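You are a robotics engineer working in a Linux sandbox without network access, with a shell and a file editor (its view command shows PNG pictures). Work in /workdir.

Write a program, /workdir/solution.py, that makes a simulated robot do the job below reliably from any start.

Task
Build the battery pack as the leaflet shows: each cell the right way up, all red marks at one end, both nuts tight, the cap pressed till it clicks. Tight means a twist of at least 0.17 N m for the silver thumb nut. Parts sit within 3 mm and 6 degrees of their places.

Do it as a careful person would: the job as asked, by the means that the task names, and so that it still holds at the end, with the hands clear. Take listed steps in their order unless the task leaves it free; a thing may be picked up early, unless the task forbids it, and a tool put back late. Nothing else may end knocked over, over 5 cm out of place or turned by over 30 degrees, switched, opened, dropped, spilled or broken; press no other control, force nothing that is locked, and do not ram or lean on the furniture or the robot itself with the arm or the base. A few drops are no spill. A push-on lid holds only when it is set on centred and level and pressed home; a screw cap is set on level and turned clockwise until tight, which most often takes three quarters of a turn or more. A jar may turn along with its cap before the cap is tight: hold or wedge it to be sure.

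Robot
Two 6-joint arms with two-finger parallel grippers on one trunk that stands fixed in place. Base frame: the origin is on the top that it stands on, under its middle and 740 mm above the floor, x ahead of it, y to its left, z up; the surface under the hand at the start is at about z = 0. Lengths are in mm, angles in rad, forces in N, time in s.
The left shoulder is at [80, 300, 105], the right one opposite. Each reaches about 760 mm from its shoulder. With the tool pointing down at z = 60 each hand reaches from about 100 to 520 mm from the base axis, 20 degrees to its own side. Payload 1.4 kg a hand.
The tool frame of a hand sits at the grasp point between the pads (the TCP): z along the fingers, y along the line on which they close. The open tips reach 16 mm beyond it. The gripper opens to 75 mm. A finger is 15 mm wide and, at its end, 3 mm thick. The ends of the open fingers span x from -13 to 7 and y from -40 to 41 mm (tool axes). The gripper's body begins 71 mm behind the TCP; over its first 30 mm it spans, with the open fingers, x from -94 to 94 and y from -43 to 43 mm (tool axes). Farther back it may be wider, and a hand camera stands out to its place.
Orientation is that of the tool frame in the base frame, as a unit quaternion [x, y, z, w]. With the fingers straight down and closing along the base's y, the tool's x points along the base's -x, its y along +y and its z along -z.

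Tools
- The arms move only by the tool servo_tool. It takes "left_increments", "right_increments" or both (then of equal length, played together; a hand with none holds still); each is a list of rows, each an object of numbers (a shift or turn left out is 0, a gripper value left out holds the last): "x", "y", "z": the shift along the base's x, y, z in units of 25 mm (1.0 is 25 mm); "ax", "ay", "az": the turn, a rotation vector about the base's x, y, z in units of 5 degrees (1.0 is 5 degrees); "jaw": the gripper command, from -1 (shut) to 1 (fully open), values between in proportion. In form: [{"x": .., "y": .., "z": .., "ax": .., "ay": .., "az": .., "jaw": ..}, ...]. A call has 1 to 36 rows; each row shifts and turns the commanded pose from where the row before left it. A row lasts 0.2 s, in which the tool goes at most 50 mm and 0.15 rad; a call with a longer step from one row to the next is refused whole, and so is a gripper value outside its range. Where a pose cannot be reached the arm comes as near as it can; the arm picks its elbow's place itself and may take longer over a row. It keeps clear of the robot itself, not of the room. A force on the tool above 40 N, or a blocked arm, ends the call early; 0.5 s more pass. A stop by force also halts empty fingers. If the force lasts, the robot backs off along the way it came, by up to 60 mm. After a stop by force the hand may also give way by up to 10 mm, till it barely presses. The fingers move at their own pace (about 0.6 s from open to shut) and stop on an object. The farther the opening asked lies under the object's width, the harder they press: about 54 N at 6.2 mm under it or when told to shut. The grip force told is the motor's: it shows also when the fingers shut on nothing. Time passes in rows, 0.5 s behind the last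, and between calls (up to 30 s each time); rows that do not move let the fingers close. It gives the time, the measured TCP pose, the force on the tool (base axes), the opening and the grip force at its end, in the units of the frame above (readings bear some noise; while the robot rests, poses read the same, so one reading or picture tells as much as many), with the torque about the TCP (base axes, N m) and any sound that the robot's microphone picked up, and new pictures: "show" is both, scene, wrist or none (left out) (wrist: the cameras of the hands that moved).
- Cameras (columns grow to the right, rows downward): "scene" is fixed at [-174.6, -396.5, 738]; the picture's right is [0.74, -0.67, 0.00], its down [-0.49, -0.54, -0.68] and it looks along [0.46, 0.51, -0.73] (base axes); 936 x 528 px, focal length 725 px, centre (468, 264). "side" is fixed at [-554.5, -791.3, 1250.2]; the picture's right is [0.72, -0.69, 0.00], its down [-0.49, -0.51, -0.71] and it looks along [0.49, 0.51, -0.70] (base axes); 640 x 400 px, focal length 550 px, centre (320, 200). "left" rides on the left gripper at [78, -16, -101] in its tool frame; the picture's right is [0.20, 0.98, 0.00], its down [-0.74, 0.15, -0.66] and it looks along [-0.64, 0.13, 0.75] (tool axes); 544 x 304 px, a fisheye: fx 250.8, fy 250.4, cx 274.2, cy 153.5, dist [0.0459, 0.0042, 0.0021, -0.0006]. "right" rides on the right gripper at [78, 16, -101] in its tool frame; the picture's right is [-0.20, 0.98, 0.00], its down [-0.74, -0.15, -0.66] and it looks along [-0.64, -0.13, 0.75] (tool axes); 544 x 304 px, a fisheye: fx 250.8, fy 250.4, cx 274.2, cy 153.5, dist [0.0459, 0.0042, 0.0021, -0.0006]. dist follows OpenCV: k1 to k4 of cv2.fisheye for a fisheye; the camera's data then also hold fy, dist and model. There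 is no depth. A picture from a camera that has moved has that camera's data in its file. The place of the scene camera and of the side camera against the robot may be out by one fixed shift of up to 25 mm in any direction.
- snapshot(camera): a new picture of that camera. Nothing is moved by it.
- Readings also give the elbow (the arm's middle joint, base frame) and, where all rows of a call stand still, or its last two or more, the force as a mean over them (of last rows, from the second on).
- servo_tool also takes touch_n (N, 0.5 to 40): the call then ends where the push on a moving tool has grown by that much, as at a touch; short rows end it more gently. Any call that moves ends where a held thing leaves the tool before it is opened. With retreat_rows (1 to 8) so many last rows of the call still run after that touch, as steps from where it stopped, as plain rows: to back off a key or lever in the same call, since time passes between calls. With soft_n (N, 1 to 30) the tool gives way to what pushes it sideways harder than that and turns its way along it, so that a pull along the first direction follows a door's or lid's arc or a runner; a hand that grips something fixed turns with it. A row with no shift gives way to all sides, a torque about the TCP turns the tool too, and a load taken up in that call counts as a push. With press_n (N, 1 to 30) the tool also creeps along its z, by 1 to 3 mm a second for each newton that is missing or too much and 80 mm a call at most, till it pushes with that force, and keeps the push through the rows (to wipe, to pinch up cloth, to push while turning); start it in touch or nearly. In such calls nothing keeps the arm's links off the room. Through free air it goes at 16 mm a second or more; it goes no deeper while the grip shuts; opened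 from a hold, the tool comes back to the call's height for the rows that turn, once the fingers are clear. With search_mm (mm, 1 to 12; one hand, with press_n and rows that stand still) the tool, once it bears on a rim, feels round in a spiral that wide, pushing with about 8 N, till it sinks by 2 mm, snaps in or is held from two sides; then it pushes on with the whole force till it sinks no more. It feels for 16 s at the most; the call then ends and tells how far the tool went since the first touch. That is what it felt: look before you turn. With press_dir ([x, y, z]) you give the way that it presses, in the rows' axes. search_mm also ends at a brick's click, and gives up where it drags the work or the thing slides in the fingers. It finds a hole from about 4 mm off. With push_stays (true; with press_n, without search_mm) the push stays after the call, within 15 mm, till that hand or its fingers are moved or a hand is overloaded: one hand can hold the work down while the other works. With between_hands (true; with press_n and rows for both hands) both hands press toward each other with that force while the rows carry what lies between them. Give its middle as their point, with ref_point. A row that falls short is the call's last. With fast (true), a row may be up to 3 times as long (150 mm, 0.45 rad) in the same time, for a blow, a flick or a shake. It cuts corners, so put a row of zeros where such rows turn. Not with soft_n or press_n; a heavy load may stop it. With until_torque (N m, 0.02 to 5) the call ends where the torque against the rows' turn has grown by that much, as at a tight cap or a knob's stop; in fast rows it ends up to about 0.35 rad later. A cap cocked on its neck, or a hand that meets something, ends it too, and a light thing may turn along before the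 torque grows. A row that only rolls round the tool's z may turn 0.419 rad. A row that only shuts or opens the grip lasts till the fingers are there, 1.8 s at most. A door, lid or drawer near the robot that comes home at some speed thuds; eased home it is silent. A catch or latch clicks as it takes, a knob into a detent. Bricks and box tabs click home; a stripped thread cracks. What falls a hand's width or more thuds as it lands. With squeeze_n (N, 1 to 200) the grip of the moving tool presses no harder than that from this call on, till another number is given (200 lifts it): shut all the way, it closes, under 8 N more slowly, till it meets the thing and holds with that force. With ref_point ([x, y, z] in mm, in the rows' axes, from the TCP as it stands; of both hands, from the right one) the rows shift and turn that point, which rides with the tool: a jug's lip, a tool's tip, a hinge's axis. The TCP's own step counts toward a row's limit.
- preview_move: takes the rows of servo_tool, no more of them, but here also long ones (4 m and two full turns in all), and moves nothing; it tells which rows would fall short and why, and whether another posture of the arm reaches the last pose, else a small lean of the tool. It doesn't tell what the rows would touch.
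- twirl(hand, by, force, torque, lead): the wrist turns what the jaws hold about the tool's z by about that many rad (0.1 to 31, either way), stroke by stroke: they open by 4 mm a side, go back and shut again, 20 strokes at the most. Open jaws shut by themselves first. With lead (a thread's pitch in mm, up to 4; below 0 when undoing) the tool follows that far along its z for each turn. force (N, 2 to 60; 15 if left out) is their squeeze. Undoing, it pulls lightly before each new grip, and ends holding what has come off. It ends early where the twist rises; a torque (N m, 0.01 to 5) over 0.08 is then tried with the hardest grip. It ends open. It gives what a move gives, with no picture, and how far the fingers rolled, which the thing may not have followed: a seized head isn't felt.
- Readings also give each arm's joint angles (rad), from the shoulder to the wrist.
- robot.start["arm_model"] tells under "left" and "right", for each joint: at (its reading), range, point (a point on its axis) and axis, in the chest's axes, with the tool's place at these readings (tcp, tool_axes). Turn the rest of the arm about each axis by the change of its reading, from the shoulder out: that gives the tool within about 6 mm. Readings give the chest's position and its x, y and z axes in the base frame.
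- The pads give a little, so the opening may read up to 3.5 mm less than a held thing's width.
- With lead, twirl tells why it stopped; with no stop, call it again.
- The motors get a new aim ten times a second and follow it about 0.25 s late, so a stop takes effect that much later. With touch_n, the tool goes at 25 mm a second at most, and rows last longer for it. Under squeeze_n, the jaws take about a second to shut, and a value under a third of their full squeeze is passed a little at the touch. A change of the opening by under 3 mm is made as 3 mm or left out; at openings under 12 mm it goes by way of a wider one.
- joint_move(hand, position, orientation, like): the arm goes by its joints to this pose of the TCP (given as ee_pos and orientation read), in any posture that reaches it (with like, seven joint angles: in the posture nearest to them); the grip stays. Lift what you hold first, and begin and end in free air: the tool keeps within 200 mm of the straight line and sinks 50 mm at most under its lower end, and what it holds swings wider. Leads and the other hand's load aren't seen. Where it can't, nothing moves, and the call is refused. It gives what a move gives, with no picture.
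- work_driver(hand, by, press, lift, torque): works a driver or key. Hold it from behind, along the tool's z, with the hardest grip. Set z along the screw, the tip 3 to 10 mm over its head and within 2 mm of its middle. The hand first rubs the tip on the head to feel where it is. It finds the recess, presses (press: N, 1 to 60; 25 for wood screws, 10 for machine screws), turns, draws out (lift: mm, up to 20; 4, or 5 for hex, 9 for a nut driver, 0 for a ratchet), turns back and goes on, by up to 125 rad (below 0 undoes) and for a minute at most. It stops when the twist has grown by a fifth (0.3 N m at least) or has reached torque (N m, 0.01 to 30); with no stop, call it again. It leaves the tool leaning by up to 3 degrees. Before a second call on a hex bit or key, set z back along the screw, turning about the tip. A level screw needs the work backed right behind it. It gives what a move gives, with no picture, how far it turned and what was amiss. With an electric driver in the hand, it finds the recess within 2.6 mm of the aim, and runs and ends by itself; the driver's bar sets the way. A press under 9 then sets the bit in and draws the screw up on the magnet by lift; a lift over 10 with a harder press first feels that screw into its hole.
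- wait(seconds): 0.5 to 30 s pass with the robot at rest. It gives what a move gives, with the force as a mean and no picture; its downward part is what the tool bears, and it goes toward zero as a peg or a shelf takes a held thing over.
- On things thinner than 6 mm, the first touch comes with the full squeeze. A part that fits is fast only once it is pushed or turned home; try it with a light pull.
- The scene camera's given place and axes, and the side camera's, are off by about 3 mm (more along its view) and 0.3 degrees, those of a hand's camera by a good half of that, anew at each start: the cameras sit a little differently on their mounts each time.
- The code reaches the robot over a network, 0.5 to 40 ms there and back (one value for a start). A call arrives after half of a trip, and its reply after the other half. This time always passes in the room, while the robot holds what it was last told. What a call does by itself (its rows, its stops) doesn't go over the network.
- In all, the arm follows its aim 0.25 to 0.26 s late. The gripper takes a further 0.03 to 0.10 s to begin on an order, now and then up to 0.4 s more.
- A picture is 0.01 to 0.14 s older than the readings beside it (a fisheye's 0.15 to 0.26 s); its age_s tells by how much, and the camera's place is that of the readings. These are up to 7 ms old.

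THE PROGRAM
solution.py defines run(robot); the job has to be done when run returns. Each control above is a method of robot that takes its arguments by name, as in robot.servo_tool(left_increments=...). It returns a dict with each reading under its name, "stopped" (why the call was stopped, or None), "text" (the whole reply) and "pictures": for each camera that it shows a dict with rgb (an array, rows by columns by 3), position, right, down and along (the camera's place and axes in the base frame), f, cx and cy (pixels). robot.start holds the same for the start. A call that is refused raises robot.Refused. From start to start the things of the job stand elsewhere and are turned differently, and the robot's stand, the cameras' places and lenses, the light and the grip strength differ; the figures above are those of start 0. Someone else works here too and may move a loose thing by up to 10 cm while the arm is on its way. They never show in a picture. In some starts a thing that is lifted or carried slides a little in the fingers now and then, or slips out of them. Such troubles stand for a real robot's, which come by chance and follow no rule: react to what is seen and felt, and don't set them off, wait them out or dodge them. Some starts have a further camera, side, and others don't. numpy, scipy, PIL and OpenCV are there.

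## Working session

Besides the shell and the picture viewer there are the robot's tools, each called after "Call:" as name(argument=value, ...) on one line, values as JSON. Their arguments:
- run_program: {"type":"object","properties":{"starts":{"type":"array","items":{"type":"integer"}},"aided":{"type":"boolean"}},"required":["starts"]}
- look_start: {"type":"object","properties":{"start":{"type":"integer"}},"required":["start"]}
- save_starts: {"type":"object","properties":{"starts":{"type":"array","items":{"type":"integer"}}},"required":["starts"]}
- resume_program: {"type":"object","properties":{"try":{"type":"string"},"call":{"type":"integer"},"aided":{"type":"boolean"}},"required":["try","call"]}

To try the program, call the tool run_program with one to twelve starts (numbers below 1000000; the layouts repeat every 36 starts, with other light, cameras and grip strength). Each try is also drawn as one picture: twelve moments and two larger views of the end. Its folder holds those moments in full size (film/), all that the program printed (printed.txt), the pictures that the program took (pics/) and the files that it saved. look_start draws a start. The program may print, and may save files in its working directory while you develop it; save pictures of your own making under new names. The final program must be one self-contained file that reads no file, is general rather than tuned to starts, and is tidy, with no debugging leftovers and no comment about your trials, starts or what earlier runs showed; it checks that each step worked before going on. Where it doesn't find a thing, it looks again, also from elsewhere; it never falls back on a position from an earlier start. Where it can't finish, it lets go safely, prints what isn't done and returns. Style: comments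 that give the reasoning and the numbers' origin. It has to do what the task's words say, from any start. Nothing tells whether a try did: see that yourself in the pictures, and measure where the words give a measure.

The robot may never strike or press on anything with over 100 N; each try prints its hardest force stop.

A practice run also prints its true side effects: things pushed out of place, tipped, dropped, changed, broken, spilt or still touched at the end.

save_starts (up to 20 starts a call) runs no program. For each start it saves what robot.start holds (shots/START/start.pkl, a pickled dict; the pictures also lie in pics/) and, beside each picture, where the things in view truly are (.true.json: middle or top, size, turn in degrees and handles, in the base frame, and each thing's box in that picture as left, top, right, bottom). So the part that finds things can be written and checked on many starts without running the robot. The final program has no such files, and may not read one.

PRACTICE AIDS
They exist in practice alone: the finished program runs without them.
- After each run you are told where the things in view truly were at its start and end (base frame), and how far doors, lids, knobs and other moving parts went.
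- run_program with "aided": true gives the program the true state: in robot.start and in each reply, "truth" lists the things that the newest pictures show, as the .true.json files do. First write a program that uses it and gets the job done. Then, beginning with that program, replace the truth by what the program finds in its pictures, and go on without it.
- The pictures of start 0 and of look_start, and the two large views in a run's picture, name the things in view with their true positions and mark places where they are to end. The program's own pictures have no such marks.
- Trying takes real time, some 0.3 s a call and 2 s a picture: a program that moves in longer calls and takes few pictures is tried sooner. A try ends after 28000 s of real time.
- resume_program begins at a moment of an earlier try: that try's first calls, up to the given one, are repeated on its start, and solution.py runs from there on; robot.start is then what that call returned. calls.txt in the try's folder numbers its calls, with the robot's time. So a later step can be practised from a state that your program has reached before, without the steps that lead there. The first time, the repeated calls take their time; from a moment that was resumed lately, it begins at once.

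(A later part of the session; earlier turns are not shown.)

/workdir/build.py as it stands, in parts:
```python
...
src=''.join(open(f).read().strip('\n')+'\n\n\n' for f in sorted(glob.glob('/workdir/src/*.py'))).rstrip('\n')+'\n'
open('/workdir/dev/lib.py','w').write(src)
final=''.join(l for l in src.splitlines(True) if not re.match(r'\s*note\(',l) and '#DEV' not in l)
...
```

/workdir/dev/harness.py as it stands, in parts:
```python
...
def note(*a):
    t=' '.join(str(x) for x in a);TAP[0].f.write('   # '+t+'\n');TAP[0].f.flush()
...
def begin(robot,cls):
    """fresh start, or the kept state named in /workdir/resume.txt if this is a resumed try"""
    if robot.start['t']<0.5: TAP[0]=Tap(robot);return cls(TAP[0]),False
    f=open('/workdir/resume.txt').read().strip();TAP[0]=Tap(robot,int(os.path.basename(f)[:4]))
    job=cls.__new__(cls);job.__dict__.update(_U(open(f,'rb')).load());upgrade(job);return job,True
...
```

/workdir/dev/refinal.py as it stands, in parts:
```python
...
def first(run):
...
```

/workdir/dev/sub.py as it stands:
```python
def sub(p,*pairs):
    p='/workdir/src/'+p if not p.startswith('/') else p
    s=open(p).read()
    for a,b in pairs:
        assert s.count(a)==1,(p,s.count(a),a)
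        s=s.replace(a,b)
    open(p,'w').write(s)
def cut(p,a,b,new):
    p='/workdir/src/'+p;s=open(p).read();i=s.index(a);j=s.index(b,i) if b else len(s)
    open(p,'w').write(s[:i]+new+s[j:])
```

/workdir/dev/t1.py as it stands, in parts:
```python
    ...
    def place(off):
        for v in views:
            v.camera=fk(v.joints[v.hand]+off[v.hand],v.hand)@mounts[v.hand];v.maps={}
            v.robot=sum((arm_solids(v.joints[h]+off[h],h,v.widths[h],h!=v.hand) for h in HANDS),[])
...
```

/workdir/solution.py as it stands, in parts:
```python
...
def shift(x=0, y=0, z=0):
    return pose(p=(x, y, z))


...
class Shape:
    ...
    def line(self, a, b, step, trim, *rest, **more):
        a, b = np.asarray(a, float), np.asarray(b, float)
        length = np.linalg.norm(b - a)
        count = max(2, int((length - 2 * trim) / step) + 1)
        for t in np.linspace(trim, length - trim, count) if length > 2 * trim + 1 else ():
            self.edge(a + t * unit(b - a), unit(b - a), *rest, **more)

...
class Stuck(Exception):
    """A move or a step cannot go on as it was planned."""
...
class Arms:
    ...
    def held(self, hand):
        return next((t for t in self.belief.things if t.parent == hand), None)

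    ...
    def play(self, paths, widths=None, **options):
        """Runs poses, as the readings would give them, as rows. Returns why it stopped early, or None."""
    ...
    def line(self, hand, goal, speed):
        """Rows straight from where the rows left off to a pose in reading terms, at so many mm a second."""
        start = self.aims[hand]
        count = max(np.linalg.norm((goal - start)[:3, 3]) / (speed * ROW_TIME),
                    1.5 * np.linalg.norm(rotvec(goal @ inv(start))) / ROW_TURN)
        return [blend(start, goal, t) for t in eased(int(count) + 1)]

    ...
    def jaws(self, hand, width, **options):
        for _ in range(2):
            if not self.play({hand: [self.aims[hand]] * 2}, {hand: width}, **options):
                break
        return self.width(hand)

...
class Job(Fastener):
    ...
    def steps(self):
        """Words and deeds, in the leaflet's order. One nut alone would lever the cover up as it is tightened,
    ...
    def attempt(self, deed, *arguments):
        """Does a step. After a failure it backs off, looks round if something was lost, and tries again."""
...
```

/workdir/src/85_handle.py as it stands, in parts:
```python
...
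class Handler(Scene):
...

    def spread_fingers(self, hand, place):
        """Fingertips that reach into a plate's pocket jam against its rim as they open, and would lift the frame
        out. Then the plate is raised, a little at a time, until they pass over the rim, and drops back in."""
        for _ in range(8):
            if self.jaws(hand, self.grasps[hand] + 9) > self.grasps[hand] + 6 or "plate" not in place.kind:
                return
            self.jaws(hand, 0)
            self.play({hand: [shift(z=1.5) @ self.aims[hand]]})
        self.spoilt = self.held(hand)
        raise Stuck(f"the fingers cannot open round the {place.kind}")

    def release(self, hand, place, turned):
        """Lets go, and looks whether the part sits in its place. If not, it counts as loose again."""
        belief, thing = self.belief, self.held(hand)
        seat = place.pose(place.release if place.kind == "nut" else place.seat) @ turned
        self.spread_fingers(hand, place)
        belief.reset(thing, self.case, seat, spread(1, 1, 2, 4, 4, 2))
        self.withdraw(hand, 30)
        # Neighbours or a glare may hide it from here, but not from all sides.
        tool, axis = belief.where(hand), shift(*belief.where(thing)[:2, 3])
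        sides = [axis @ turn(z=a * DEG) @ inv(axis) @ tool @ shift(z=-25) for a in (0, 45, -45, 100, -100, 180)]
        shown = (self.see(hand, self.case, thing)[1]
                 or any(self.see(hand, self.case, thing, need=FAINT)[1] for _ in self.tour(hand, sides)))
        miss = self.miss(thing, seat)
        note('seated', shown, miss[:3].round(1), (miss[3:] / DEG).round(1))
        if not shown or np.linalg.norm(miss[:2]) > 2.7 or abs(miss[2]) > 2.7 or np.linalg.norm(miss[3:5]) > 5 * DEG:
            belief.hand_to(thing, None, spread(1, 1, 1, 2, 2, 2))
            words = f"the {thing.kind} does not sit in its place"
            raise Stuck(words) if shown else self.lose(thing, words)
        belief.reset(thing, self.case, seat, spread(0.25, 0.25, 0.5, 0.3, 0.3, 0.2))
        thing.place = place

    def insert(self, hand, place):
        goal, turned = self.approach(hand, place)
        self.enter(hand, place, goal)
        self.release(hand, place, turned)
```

```bash
cd /workdir && cat > /tmp/e5.py <<'EOF'
import sys; sys.path.insert(0,'/workdir/dev')
from sub import sub,cut
cut('85_handle.py',"    def spread_fingers(","    def release(",'''    def leave_pocket(self, hand):
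        """Fingertips that reach into a plate's pocket would wedge against its rim as they open, and lift the frame
        out. Across it they can open by 7 mm, so they open by less and rise over the rim first. Along it they
        have under 3 mm, and if they jam there, the plate is raised until they pass over the rim."""
        for _ in range(8):
            if self.jaws(hand, self.grasps[hand] + 5) > self.grasps[hand] + 3.3:
                return self.play({hand: self.line(hand, shift(z=8) @ self.aims[hand], 25)})
            self.jaws(hand, 0)
            self.play({hand: [shift(z=1.5) @ self.aims[hand]]})
        self.spoilt = self.held(hand)
        raise Stuck("the fingers cannot open in the plate's pocket")

''')
sub('85_handle.py',("        self.spread_fingers(hand, place)\n",'''        if "plate" in place.kind:
            self.leave_pocket(hand)
        self.jaws(hand, self.grasps[hand] + 9)
'''))
EOF
./py /tmp/e5.py && python3 build.py final && ./py dev/dead.py && cp solution.py final_058.py && diff final_055.py final_058.py; cat final_058.py /tmp/head.txt > solution.py; cat >> solution.py <<'EOF'
    job.leave_pocket("left")
    job.jaws("left", job.grasps["left"] + 9)
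    job.play({"left": job.line("left", shift(z=30) @ job.aims["left"], 60)})
    job.play({"left": [job.aims["left"]]}, show="wrist")
EOF
sed -n '1,13p;31,80p' dev/harness.py | cut -c1-260; cat build.py | head -40; for d in runs/054_*; do echo $d $(ls $d/keep | grep -E "_s1[3-6]\." | tr '\n' ' ') $(grep -A1 "STEP 13" $d/trace.txt | grep -o " t[0-9.]*" | head -1) $(grep "plan.*plate" $d/trace.txt | awk '{print $5,$8}' | tr '\n' ' '); done
```

```text
2666 lines
never read ['__call__', '_']
grade {'h'}
long []
2173a2174,2185
>     def leave_pocket(self, hand):
>         """Fingertips that reach into a plate's pocket would wedge against its rim as they open, and lift the frame
>         out. Across it they can open by 7 mm, so they open by less and rise over the rim first. Along it they
>         have under 3 mm, and if they jam there, the plate is raised until they pass over the rim."""
>         for _ in range(8):
>             if self.jaws(hand, self.grasps[hand] + 5) > self.grasps[hand] + 3.3:
>                 return self.play({hand: self.line(hand, shift(z=8) @ self.aims[hand], 25)})
>             self.jaws(hand, 0)
>             self.play({hand: [shift(z=1.5) @ self.aims[hand]]})
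>         self.spoilt = self.held(hand)
>         raise Stuck("the fingers cannot open in the plate's pocket")
> 
2177a2190,2191
>         if "plate" in place.kind:
>             self.leave_pocket(hand)
import pickle,os,sys,time,json,traceback
np.set_printoptions(precision=2,suppress=True,linewidth=170)
cv2.setNumThreads(1)
try:
    import ctypes
        for _n in ('openblas_set_num_threads','scipy_openblas_set_num_threads64_','scipy_openblas_set_num_threads','openblas_set_num_threads64_'):
            if hasattr(ctypes.CDLL(_l),_n): getattr(ctypes.CDLL(_l),_n)(1)
except Exception: pass
CAP=3200
class Tap:
def _obs(self,view,thing,*a,**k):
    self.aim(view);M0=self.where(thing);C0=view.camera;cov=self.cov.copy()
    J=self.jacobian(thing)-adjoint(inv(M0)@view.camera)@self.camera_jacobian(view.hand);prior=J@self.cov@J.T+fit_floor(thing.shape,carry(inv(M0),C0[:3,3]))
    bl=[(self.where(t),t.kind) for t in self.things if t is not thing]
    f=_observe(self,view,thing,*a,**k)
    if TAP[0] and 'survey' not in [fr.name for fr in traceback.extract_stack()]:
        d=log(inv(M0)@f.pose);os.makedirs('fits',exist_ok=True);n=TAP[0].n;i=len(os.listdir('fits'))
        note(f"fit{i} {view.hand[0]} {thing.kind} q{f.quality:.2f} n{f.count} {'ok' if f.good else 'BAD'} d{np.round(d[:3],1).tolist()} {np.round(d[3:]/DEG,1).tolist()} sd{np.round(np.sqrt(np.diag(prior))[:3],1).tolist()}")
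        v={k:x for k,x in view.__dict__.items() if k not in('unhidden','robot','rgb')};v['camera']=C0;v['rgb']=cv2.imencode('.png',view.rgb)[1]
        pickle.dump(dict(v=v,kind=thing.kind,guess=M0,prior=prior,pose=f.pose,bl=bl,q=f.quality,n=n,held=thing.parent if thing.parent in HANDS else None,true={h:self.true_joints(h,view.joints[h]) for h in HANDS}),open(f'fits/{i:03d}.pkl','wb'))
    return f
Belief.observe=_obs
class _P(pickle.Pickler):
    def persistent_id(s,o):
        if isinstance(o,Tap): return 'robot'
class _U(pickle.Unpickler):
    def persistent_load(s,i): return TAP[0]
    def find_class(s,m,n): return globals()[n] if n in globals() and not m.startswith(('numpy','builtins','cv2')) else super().find_class(m,n)
def keep(job,tag):
    import types
    m=sys.modules.setdefault(Belief.__module__,types.ModuleType(Belief.__module__))
    for k,v in list(globals().items()):
        if isinstance(v,type): setattr(m,k,v)
    st=dict(job.__dict__);st['reply']={k:v for k,v in st['reply'].items() if k!='pictures'};st['ground']=st['ground'].astype(np.float32)
    os.makedirs('keep',exist_ok=True);_P(open(f'keep/{TAP[0].n:04d}_{tag}.pkl','wb')).dump(st)
def begin(robot,cls):
    """fresh start, or the kept state named in /workdir/resume.txt if this is a resumed try"""
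    if robot.start['t']<0.5: TAP[0]=Tap(robot);return cls(TAP[0]),False
    f=open('/workdir/resume.txt').read().strip();TAP[0]=Tap(robot,int(os.path.basename(f)[:4]))
    job=cls.__new__(cls);job.__dict__.update(_U(open(f,'rb')).load());upgrade(job);return job,True
def upgrade(job):
    for t in job.belief.things:
        if t.place: t.place=next(p for p in PLACES if (p.kind,p.x,p.y)==(t.place.kind,t.place.x,t.place.y))
    b=job.belief
    if not hasattr(job,'haunts'): job.haunts=[t.pose[:2,3] for t in b.things if t.parent is None];job.laid=[]
    if not hasattr(job,'raised'): job.raised={t:carry(b.where(t),t.shape.corners) for t in job.loose() if t.kind in SLABS and (carry(b.where(t),t.shape.corners)-t.shape.corners)[:,2].max()>6};job.bare=job.bare.astype(np.uint8);[fill(job.bare,c,1) for c in job.
    if len(b.arms)==48:
        b.arms=np.insert(b.arms,[24]*6+[48]*6,0)
        for ax in (0,1): b.cov=np.insert(b.cov,[24]*6+[48]*6,0,ax)
        for i in [*range(24,30),*range(54,60)]: b.cov[i,i]=1e-4
        for t in b.things: t.slot=slice(t.slot.start+12,t.slot.stop+12)
import glob,sys,re
src=''.join(open(f).read().strip('\n')+'\n\n\n' for f in sorted(glob.glob('/workdir/src/*.py'))).rstrip('\n')+'\n'
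open('/workdir/dev/lib.py','w').write(src)
final=''.join(l for l in src.splitlines(True) if not re.match(r'\s*note\(',l) and '#DEV' not in l)
open('/workdir/dev/final.py','w').write(final)
if len(sys.argv)>1:
    if sys.argv[1]=='final': open('/workdir/solution.py','w').write(final)
    else: open('/workdir/solution.py','w').write(src+'\n\n'+''.join(open(f).read()+'\n' for f in sys.argv[1:]))
print(final.count('\n'),'lines')
runs/054_start107 0830_s13.pkl 0862_s14.pkl 0907_s15.pkl 0950_s16.pkl t right 0 right 8 left 8
runs/054_start116 1237_s13.pkl 1275_s14.pkl 1346_s15.pkl 1381_s16.pkl t left 24 left 8 left 24
runs/054_start143 0824_s13.pkl 0862_s14.pkl 0902_s15.pkl 0959_s16.pkl t right 0 right 8 left 8
runs/054_start150 1155_s13.pkl 1234_s14.pkl 1278_s15.pkl 1321_s16.pkl t right 0 left 0 right 8
runs/054_start152 1152_s13.pkl 1239_s14.pkl 1290_s15.pkl 1347_s16.pkl t left 24 left 24 left 8 left 24
runs/054_start157
runs/054_start166 0427_s13.pkl 0536_s14.pkl 0634_s15.pkl 0663_s16.pkl t right 16 right 156 left 8
runs/054_start39 0408_s13.pkl 0439_s14.pkl 0468_s15.pkl 0507_s16.pkl t right 0 right 24 right 8
runs/054_start42 1065_s13.pkl 1145_s14.pkl 1193_s15.pkl 1371_s16.pkl t right 0 left 0 right 16
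runs/054_start44 1169_s13.pkl 1207_s14.pkl 1276_s15.pkl 1315_s16.pkl t left 24 left 8 left 24
runs/054_start53 0363_s13.pkl 0392_s14.pkl 0450_s15.pkl 0532_s16.pkl t right 16 right 8 left 16
runs/054_start69 0496_s13.pkl 0548_s14.pkl 0601_s15.pkl 0640_s16.pkl t right 24 right 8 left 16
```

Call:
resume_program(try="055_start204", call=429)

```text
start 204: the program ran to its end; ended at 641 s after 5 calls; force stops 0; side effects: none; picture: runs/058_start204/film.png
truly, at the start (base frame, mm): cell case middle [306.0, 36.0, 51.0], turned 91.0 degrees; teal cell middle [312.0, 335.0, 33.0], turned -119.0 degrees; teal cell middle [381.0, 258.0, 39.0], turned -94.0 degrees; teal cell middle [227.0, 338.0, 15.0], turned -103.0 degrees; teal cell middle [217.0, 294.0, 15.0], turned -103.0 degrees; teal cell middle [377.0, 214.0, 39.0], turned -94.0 degrees; teal cell middle [374.0, 169.0, 39.0], turned -94.0 degrees; teal cell middle [206.0, 248.0, 15.0], turned -103.0 degrees; teal cell middle [196.0, 207.0, 15.0], turned -103.0 degrees; yellow side panel middle [449.0, 260.0, 31.0], turned -80.0 degrees; yellow side panel middle [488.0, 267.0, 31.0], turned -80.0 degrees; white cell frame middle [193.0, -160.0, 9.0], turned 179.0 degrees; red contact plate middle [149.0, 64.0, 6.0], turned 45.0 degrees; blue bridge plate middle [153.0, -60.0, 6.0], turned 0.0 degrees; black contact plate middle [428.0, 8.0, 6.0], turned -125.0 degrees; green balance board middle [421.0, 33.0, 13.0], turned 122.0 degrees
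truly, at the end (base frame, mm): cell case middle [291.0, 12.0, 51.0], turned 83.0 degrees; teal cell middle [280.0, 25.0, 37.0], turned 154.0 degrees; teal cell middle [307.0, 46.0, 37.0], turned -179.0 degrees; teal cell middle [301.0, -2.0, 37.0], turned 137.0 degrees; teal cell middle [304.0, 22.0, 37.0], turned 169.0 degrees; teal cell middle [277.0, 1.0, 37.0], turned 105.0 degrees; teal cell middle [284.0, 49.0, 37.0], turned 150.0 degrees; yellow side panel middle [266.0, 16.0, 37.0], turned -97.0 degrees; yellow side panel middle [316.0, 9.0, 37.0], turned -98.0 degrees; white cell frame middle [291.0, 12.0, 68.0], turned -97.0 degrees; red contact plate middle [287.0, -23.0, 75.0], turned 83.0 degrees; blue bridge plate middle [153.0, -60.0, 6.0], turned 0.0 degrees; black contact plate middle [428.0, 8.0, 6.0], turned -125.0 degrees; green balance board middle [424.0, 37.0, 12.0], turned 124.0 degrees; grey pack cover middle [431.0, -219.0, 21.0], turned 22.0 degrees; silver thumb nut middle [219.0, 92.0, 6.0], turned -86.0 degrees
start [287.1, -26.1, 89.9] 33.0 50.8
637.2 [286.6, -26.0, 90.0] 37.9 0.8 [0.9, -0.7, 1.6] None None R 66.1 0.1
638.2 [286.0, -24.2, 92.6] 37.9 0.0 [-3.8, 4.0, -2.0] None None R 66.1 0.1
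639.5 [285.5, -24.6, 92.6] 42.0 0.1 [-0.1, 0.3, -0.2] None None R 66.1 0.0
640.6 [285.3, -25.5, 124.9] 42.0 0.1 [0.2, 1.9, -1.6] None None R 66.1 0.0
641.3 [285.3, -25.5, 124.8] 42.0 0.1 [-1.1, 0.7, -0.5] None None R 66.1 0.0
```

```bash
cd /workdir && cat > /tmp/e6.py <<'EOF'
import sys; sys.path.insert(0,'/workdir/dev')
from sub import sub
sub('85_handle.py',("""                return self.play({hand: self.line(hand, shift(z=8) @ self.aims[hand], 25)})
""","""                # The aim has to take back its push and overcome the friction, some 5 mm, before the hand follows.
                return self.play({hand: self.line(hand, shift(z=12) @ self.aims[hand], 25)})
"""))
EOF
./py /tmp/e6.py && python3 build.py final && ./py dev/dead.py && cp solution.py final_059.py && cat > dev/xplates.py <<'EOF'
def run(robot):
    job,res=begin(robot,Job);JOB[0]=job
    for s in job.steps()[13:16]:
        note('STEP',s[0]);job.attempt(*s[1:]);print('done',s[0])
    job.attempt(job.finish)
EOF
echo /workdir/runs/054_start39/keep/0408_s13.pkl > resume.txt; python3 build.py dev/harness.py dev/xplates.py; ./py -c "import solution"; grep -B3 -A2 "STEP 13" runs/054_start39/trace.txt | cut -c1-120; sed -n 408p runs/054_start39/calls.txt
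```

```text
2667 lines
never read ['__call__', '_']
grade {'h'}
long []
2667 lines
   # fit155 r cell q0.53 n26 BAD d[0.0, -0.0, -0.3] [0.0, -0.1, -0.0] sd[0.9, 0.4, 1.4]
   # fit156 r frame q0.87 n113 ok d[0.6, -0.2, 0.4] [0.5, 0.1, -0.0] sd[1.1, 1.0, 2.1]
   # seated True [-0.5  0.1  0.5] [-0.5 -0.1 -0. ]
   # STEP 13 put in the red plate at x -36, y 0 of the case
   # plan red plate right 0.0 pitch 0 [ 2. -0. 20.]
409 t659.3 attempt>fit>bring>fetch>take>close_in>travel n33  r[279.5, -166.3, 61.8] F[0, 1, 2] w47.1  
408 650.3 s servo_tool
```

Call:
resume_program(try="054_start39", call=408)

```text
start 39: the program ran to its end; ended at 788 s after 102 calls; force stops 0; side effects: none; picture: runs/059_start39/film.png
truly, at the start (base frame, mm): cell case middle [103.0, -116.0, 51.0], turned -60.0 degrees; teal cell middle [375.0, 217.0, 33.0], turned -50.0 degrees; teal cell middle [365.0, 107.0, 39.0], turned -90.0 degrees; teal cell middle [281.0, 193.0, 15.0], turned -109.0 degrees; teal cell middle [267.0, 150.0, 15.0], turned -109.0 degrees; teal cell middle [365.0, 62.0, 39.0], turned -90.0 degrees; teal cell middle [365.0, 17.0, 39.0], turned -90.0 degrees; teal cell middle [252.0, 106.0, 15.0], turned -109.0 degrees; teal cell middle [238.0, 65.0, 15.0], turned -109.0 degrees; yellow side panel middle [431.0, 67.0, 31.0], turned -71.0 degrees; yellow side panel middle [469.0, 80.0, 31.0], turned -71.0 degrees; white cell frame middle [207.0, -282.0, 17.0], turned -125.0 degrees; red contact plate middle [280.0, -168.0, 6.0], turned -79.0 degrees; blue bridge plate middle [295.0, -108.0, 6.0], turned 5.0 degrees; black contact plate middle [434.0, -47.0, 6.0], turned -78.0 degrees; green balance board middle [402.0, -110.0, 3.0],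 turned 6.0 degrees
truly, at the end (base frame, mm): cell case middle [217.0, -56.0, 51.0], turned -99.0 degrees; teal cell middle [211.0, -19.0, 37.0], turned 152.0 degrees; teal cell middle [204.0, -66.0, 37.0], turned 173.0 degrees; teal cell middle [224.0, -94.0, 37.0], turned -92.0 degrees; teal cell middle [200.0, -90.0, 37.0], turned 136.0 degrees; teal cell middle [227.0, -70.0, 37.0], turned -23.0 degrees; teal cell middle [235.0, -23.0, 37.0], turned 7.0 degrees; teal cell middle [231.0, -47.0, 37.0], turned 12.0 degrees; teal cell middle [208.0, -43.0, 37.0], turned -19.0 degrees; yellow side panel middle [243.0, -61.0, 37.0], turned -99.0 degrees; yellow side panel middle [193.0, -51.0, 37.0], turned -99.0 degrees; white cell frame middle [217.0, -56.0, 68.0], turned -99.0 degrees; red contact plate middle [223.0, -20.0, 75.0], turned 80.0 degrees; blue bridge plate middle [218.0, -56.0, 75.0], turned -99.0 degrees; black contact plate middle [211.0, -92.0, 75.0], turned -98.0 degrees; green balance board middle [402.0, -110.0, 3.0], turned 6.0 degrees
done put in the red plate at x -36, y 0 of the case
done put in the blue plate at x 0, y 0 of the case
done put in the black plate at x 36, y 0 of the case
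```

```bash
cd /workdir && python3 build.py final && cmp solution.py final_059.py && grep -c -E "note\(|#DEV|open\(|pickle" solution.py; ./py -c "import solution; print(solution.run)"; diff final_055.py solution.py; ./py - <<'EOF'
import glob,cv2,numpy as np
ims=[]
for s in (183,193,180,186,188,197,200,208,211,213):
    f=sorted(glob.glob(f'runs/055_start{s}/pics/*.png'),key=lambda f:int(f.split('/')[-1].split('_')[0]))[-1]
    im=cv2.imread(f);cv2.putText(im,str(s),(5,22),0,.8,(0,255,255),2);ims.append(im)
ims+=[np.zeros_like(ims[0])]*2
cv2.imwrite('/tmp/c.png',np.vstack([np.hstack(ims[i:i+3]) for i in range(0,12,3)]))
EOF
```

```text
2667 lines
0
<function run at 0x7fa074dafce0>
2173a2174,2186
>     def leave_pocket(self, hand):
>         """Fingertips that reach into a plate's pocket would wedge against its rim as they open, and lift the frame
>         out. Across it they can open by 7 mm, so they open by less and rise over the rim first. Along it they
>         have under 3 mm, and if they jam there, the plate is raised until they pass over the rim."""
>         for _ in range(8):
>             if self.jaws(hand, self.grasps[hand] + 5) > self.grasps[hand] + 3.3:
>                 # The aim has to take back its push and overcome the friction, some 5 mm, before the hand follows.
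>                 return self.play({hand: self.line(hand, shift(z=12) @ self.aims[hand], 25)})
>             self.jaws(hand, 0)
>             self.play({hand: [shift(z=1.5) @ self.aims[hand]]})
>         self.spoilt = self.held(hand)
>         raise Stuck("the fingers cannot open in the plate's pocket")
> 
2177a2191,2192
>         if "plate" in place.kind:
>             self.leave_pocket(hand)
```

View /tmp/c.png

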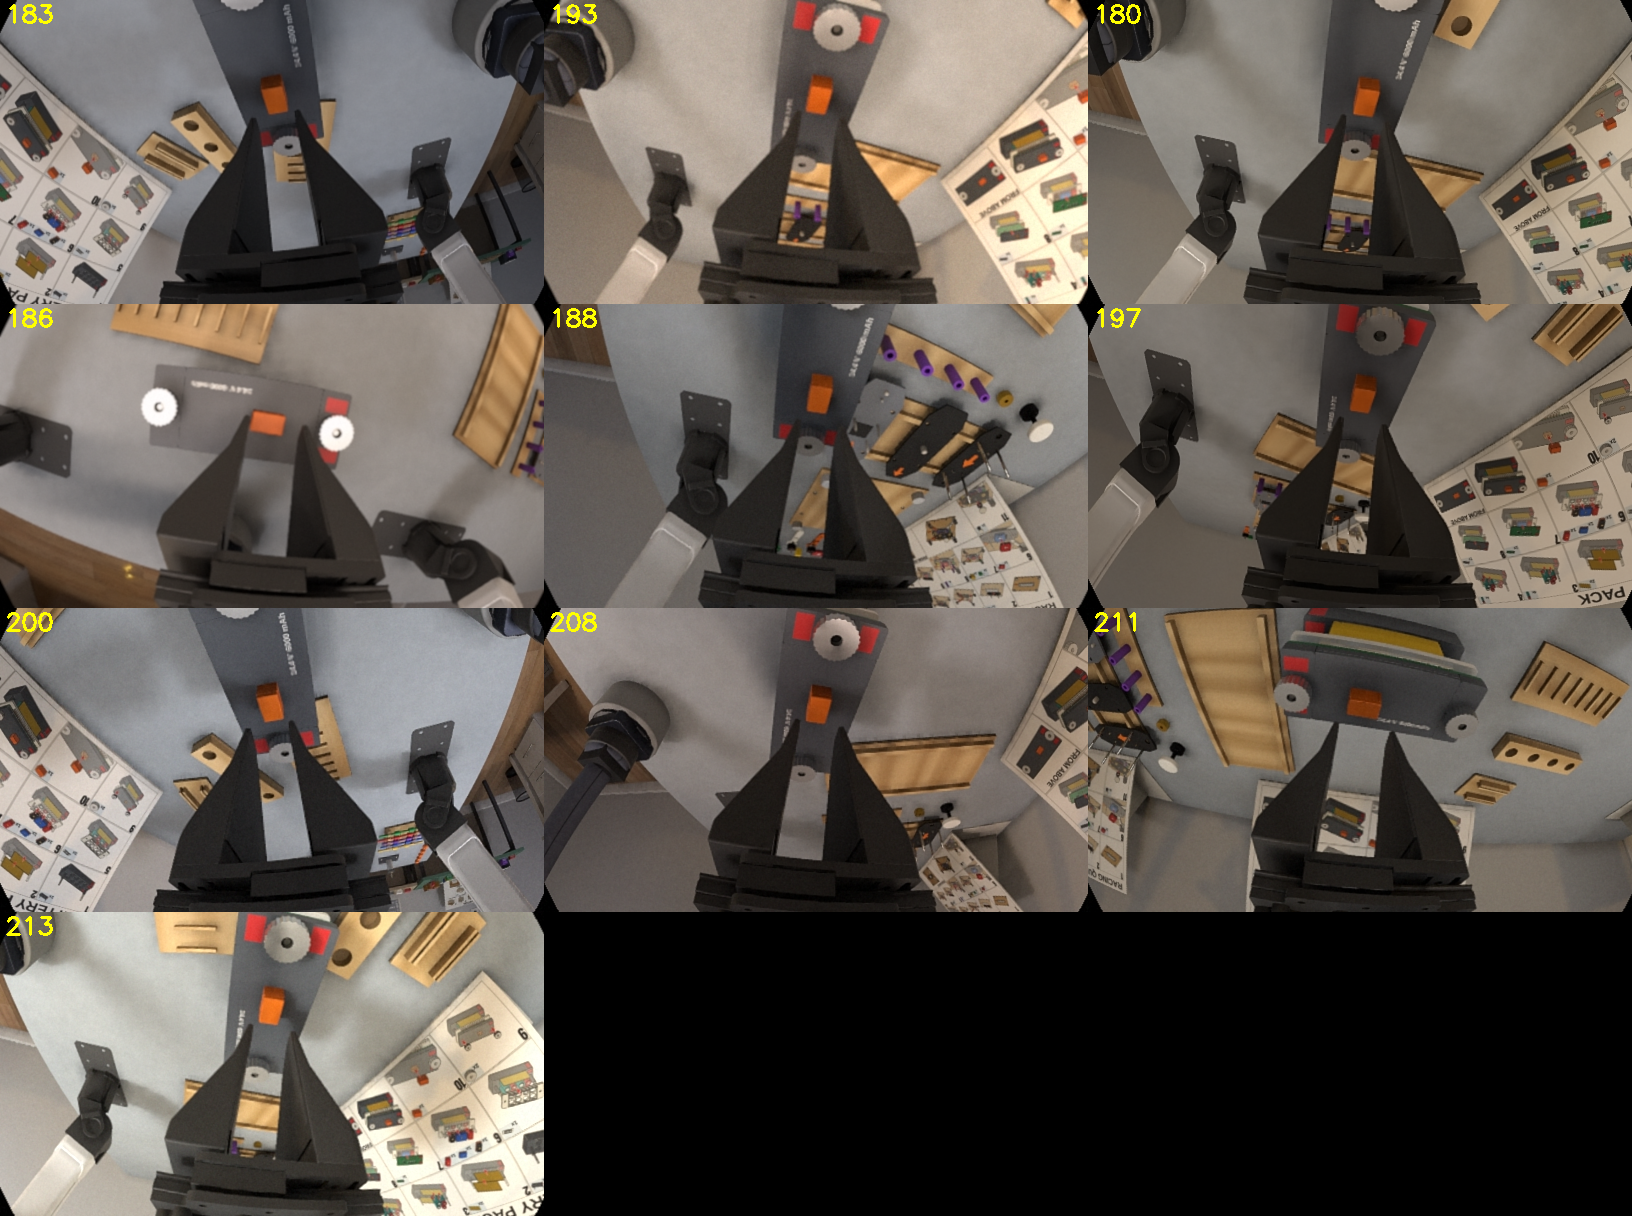

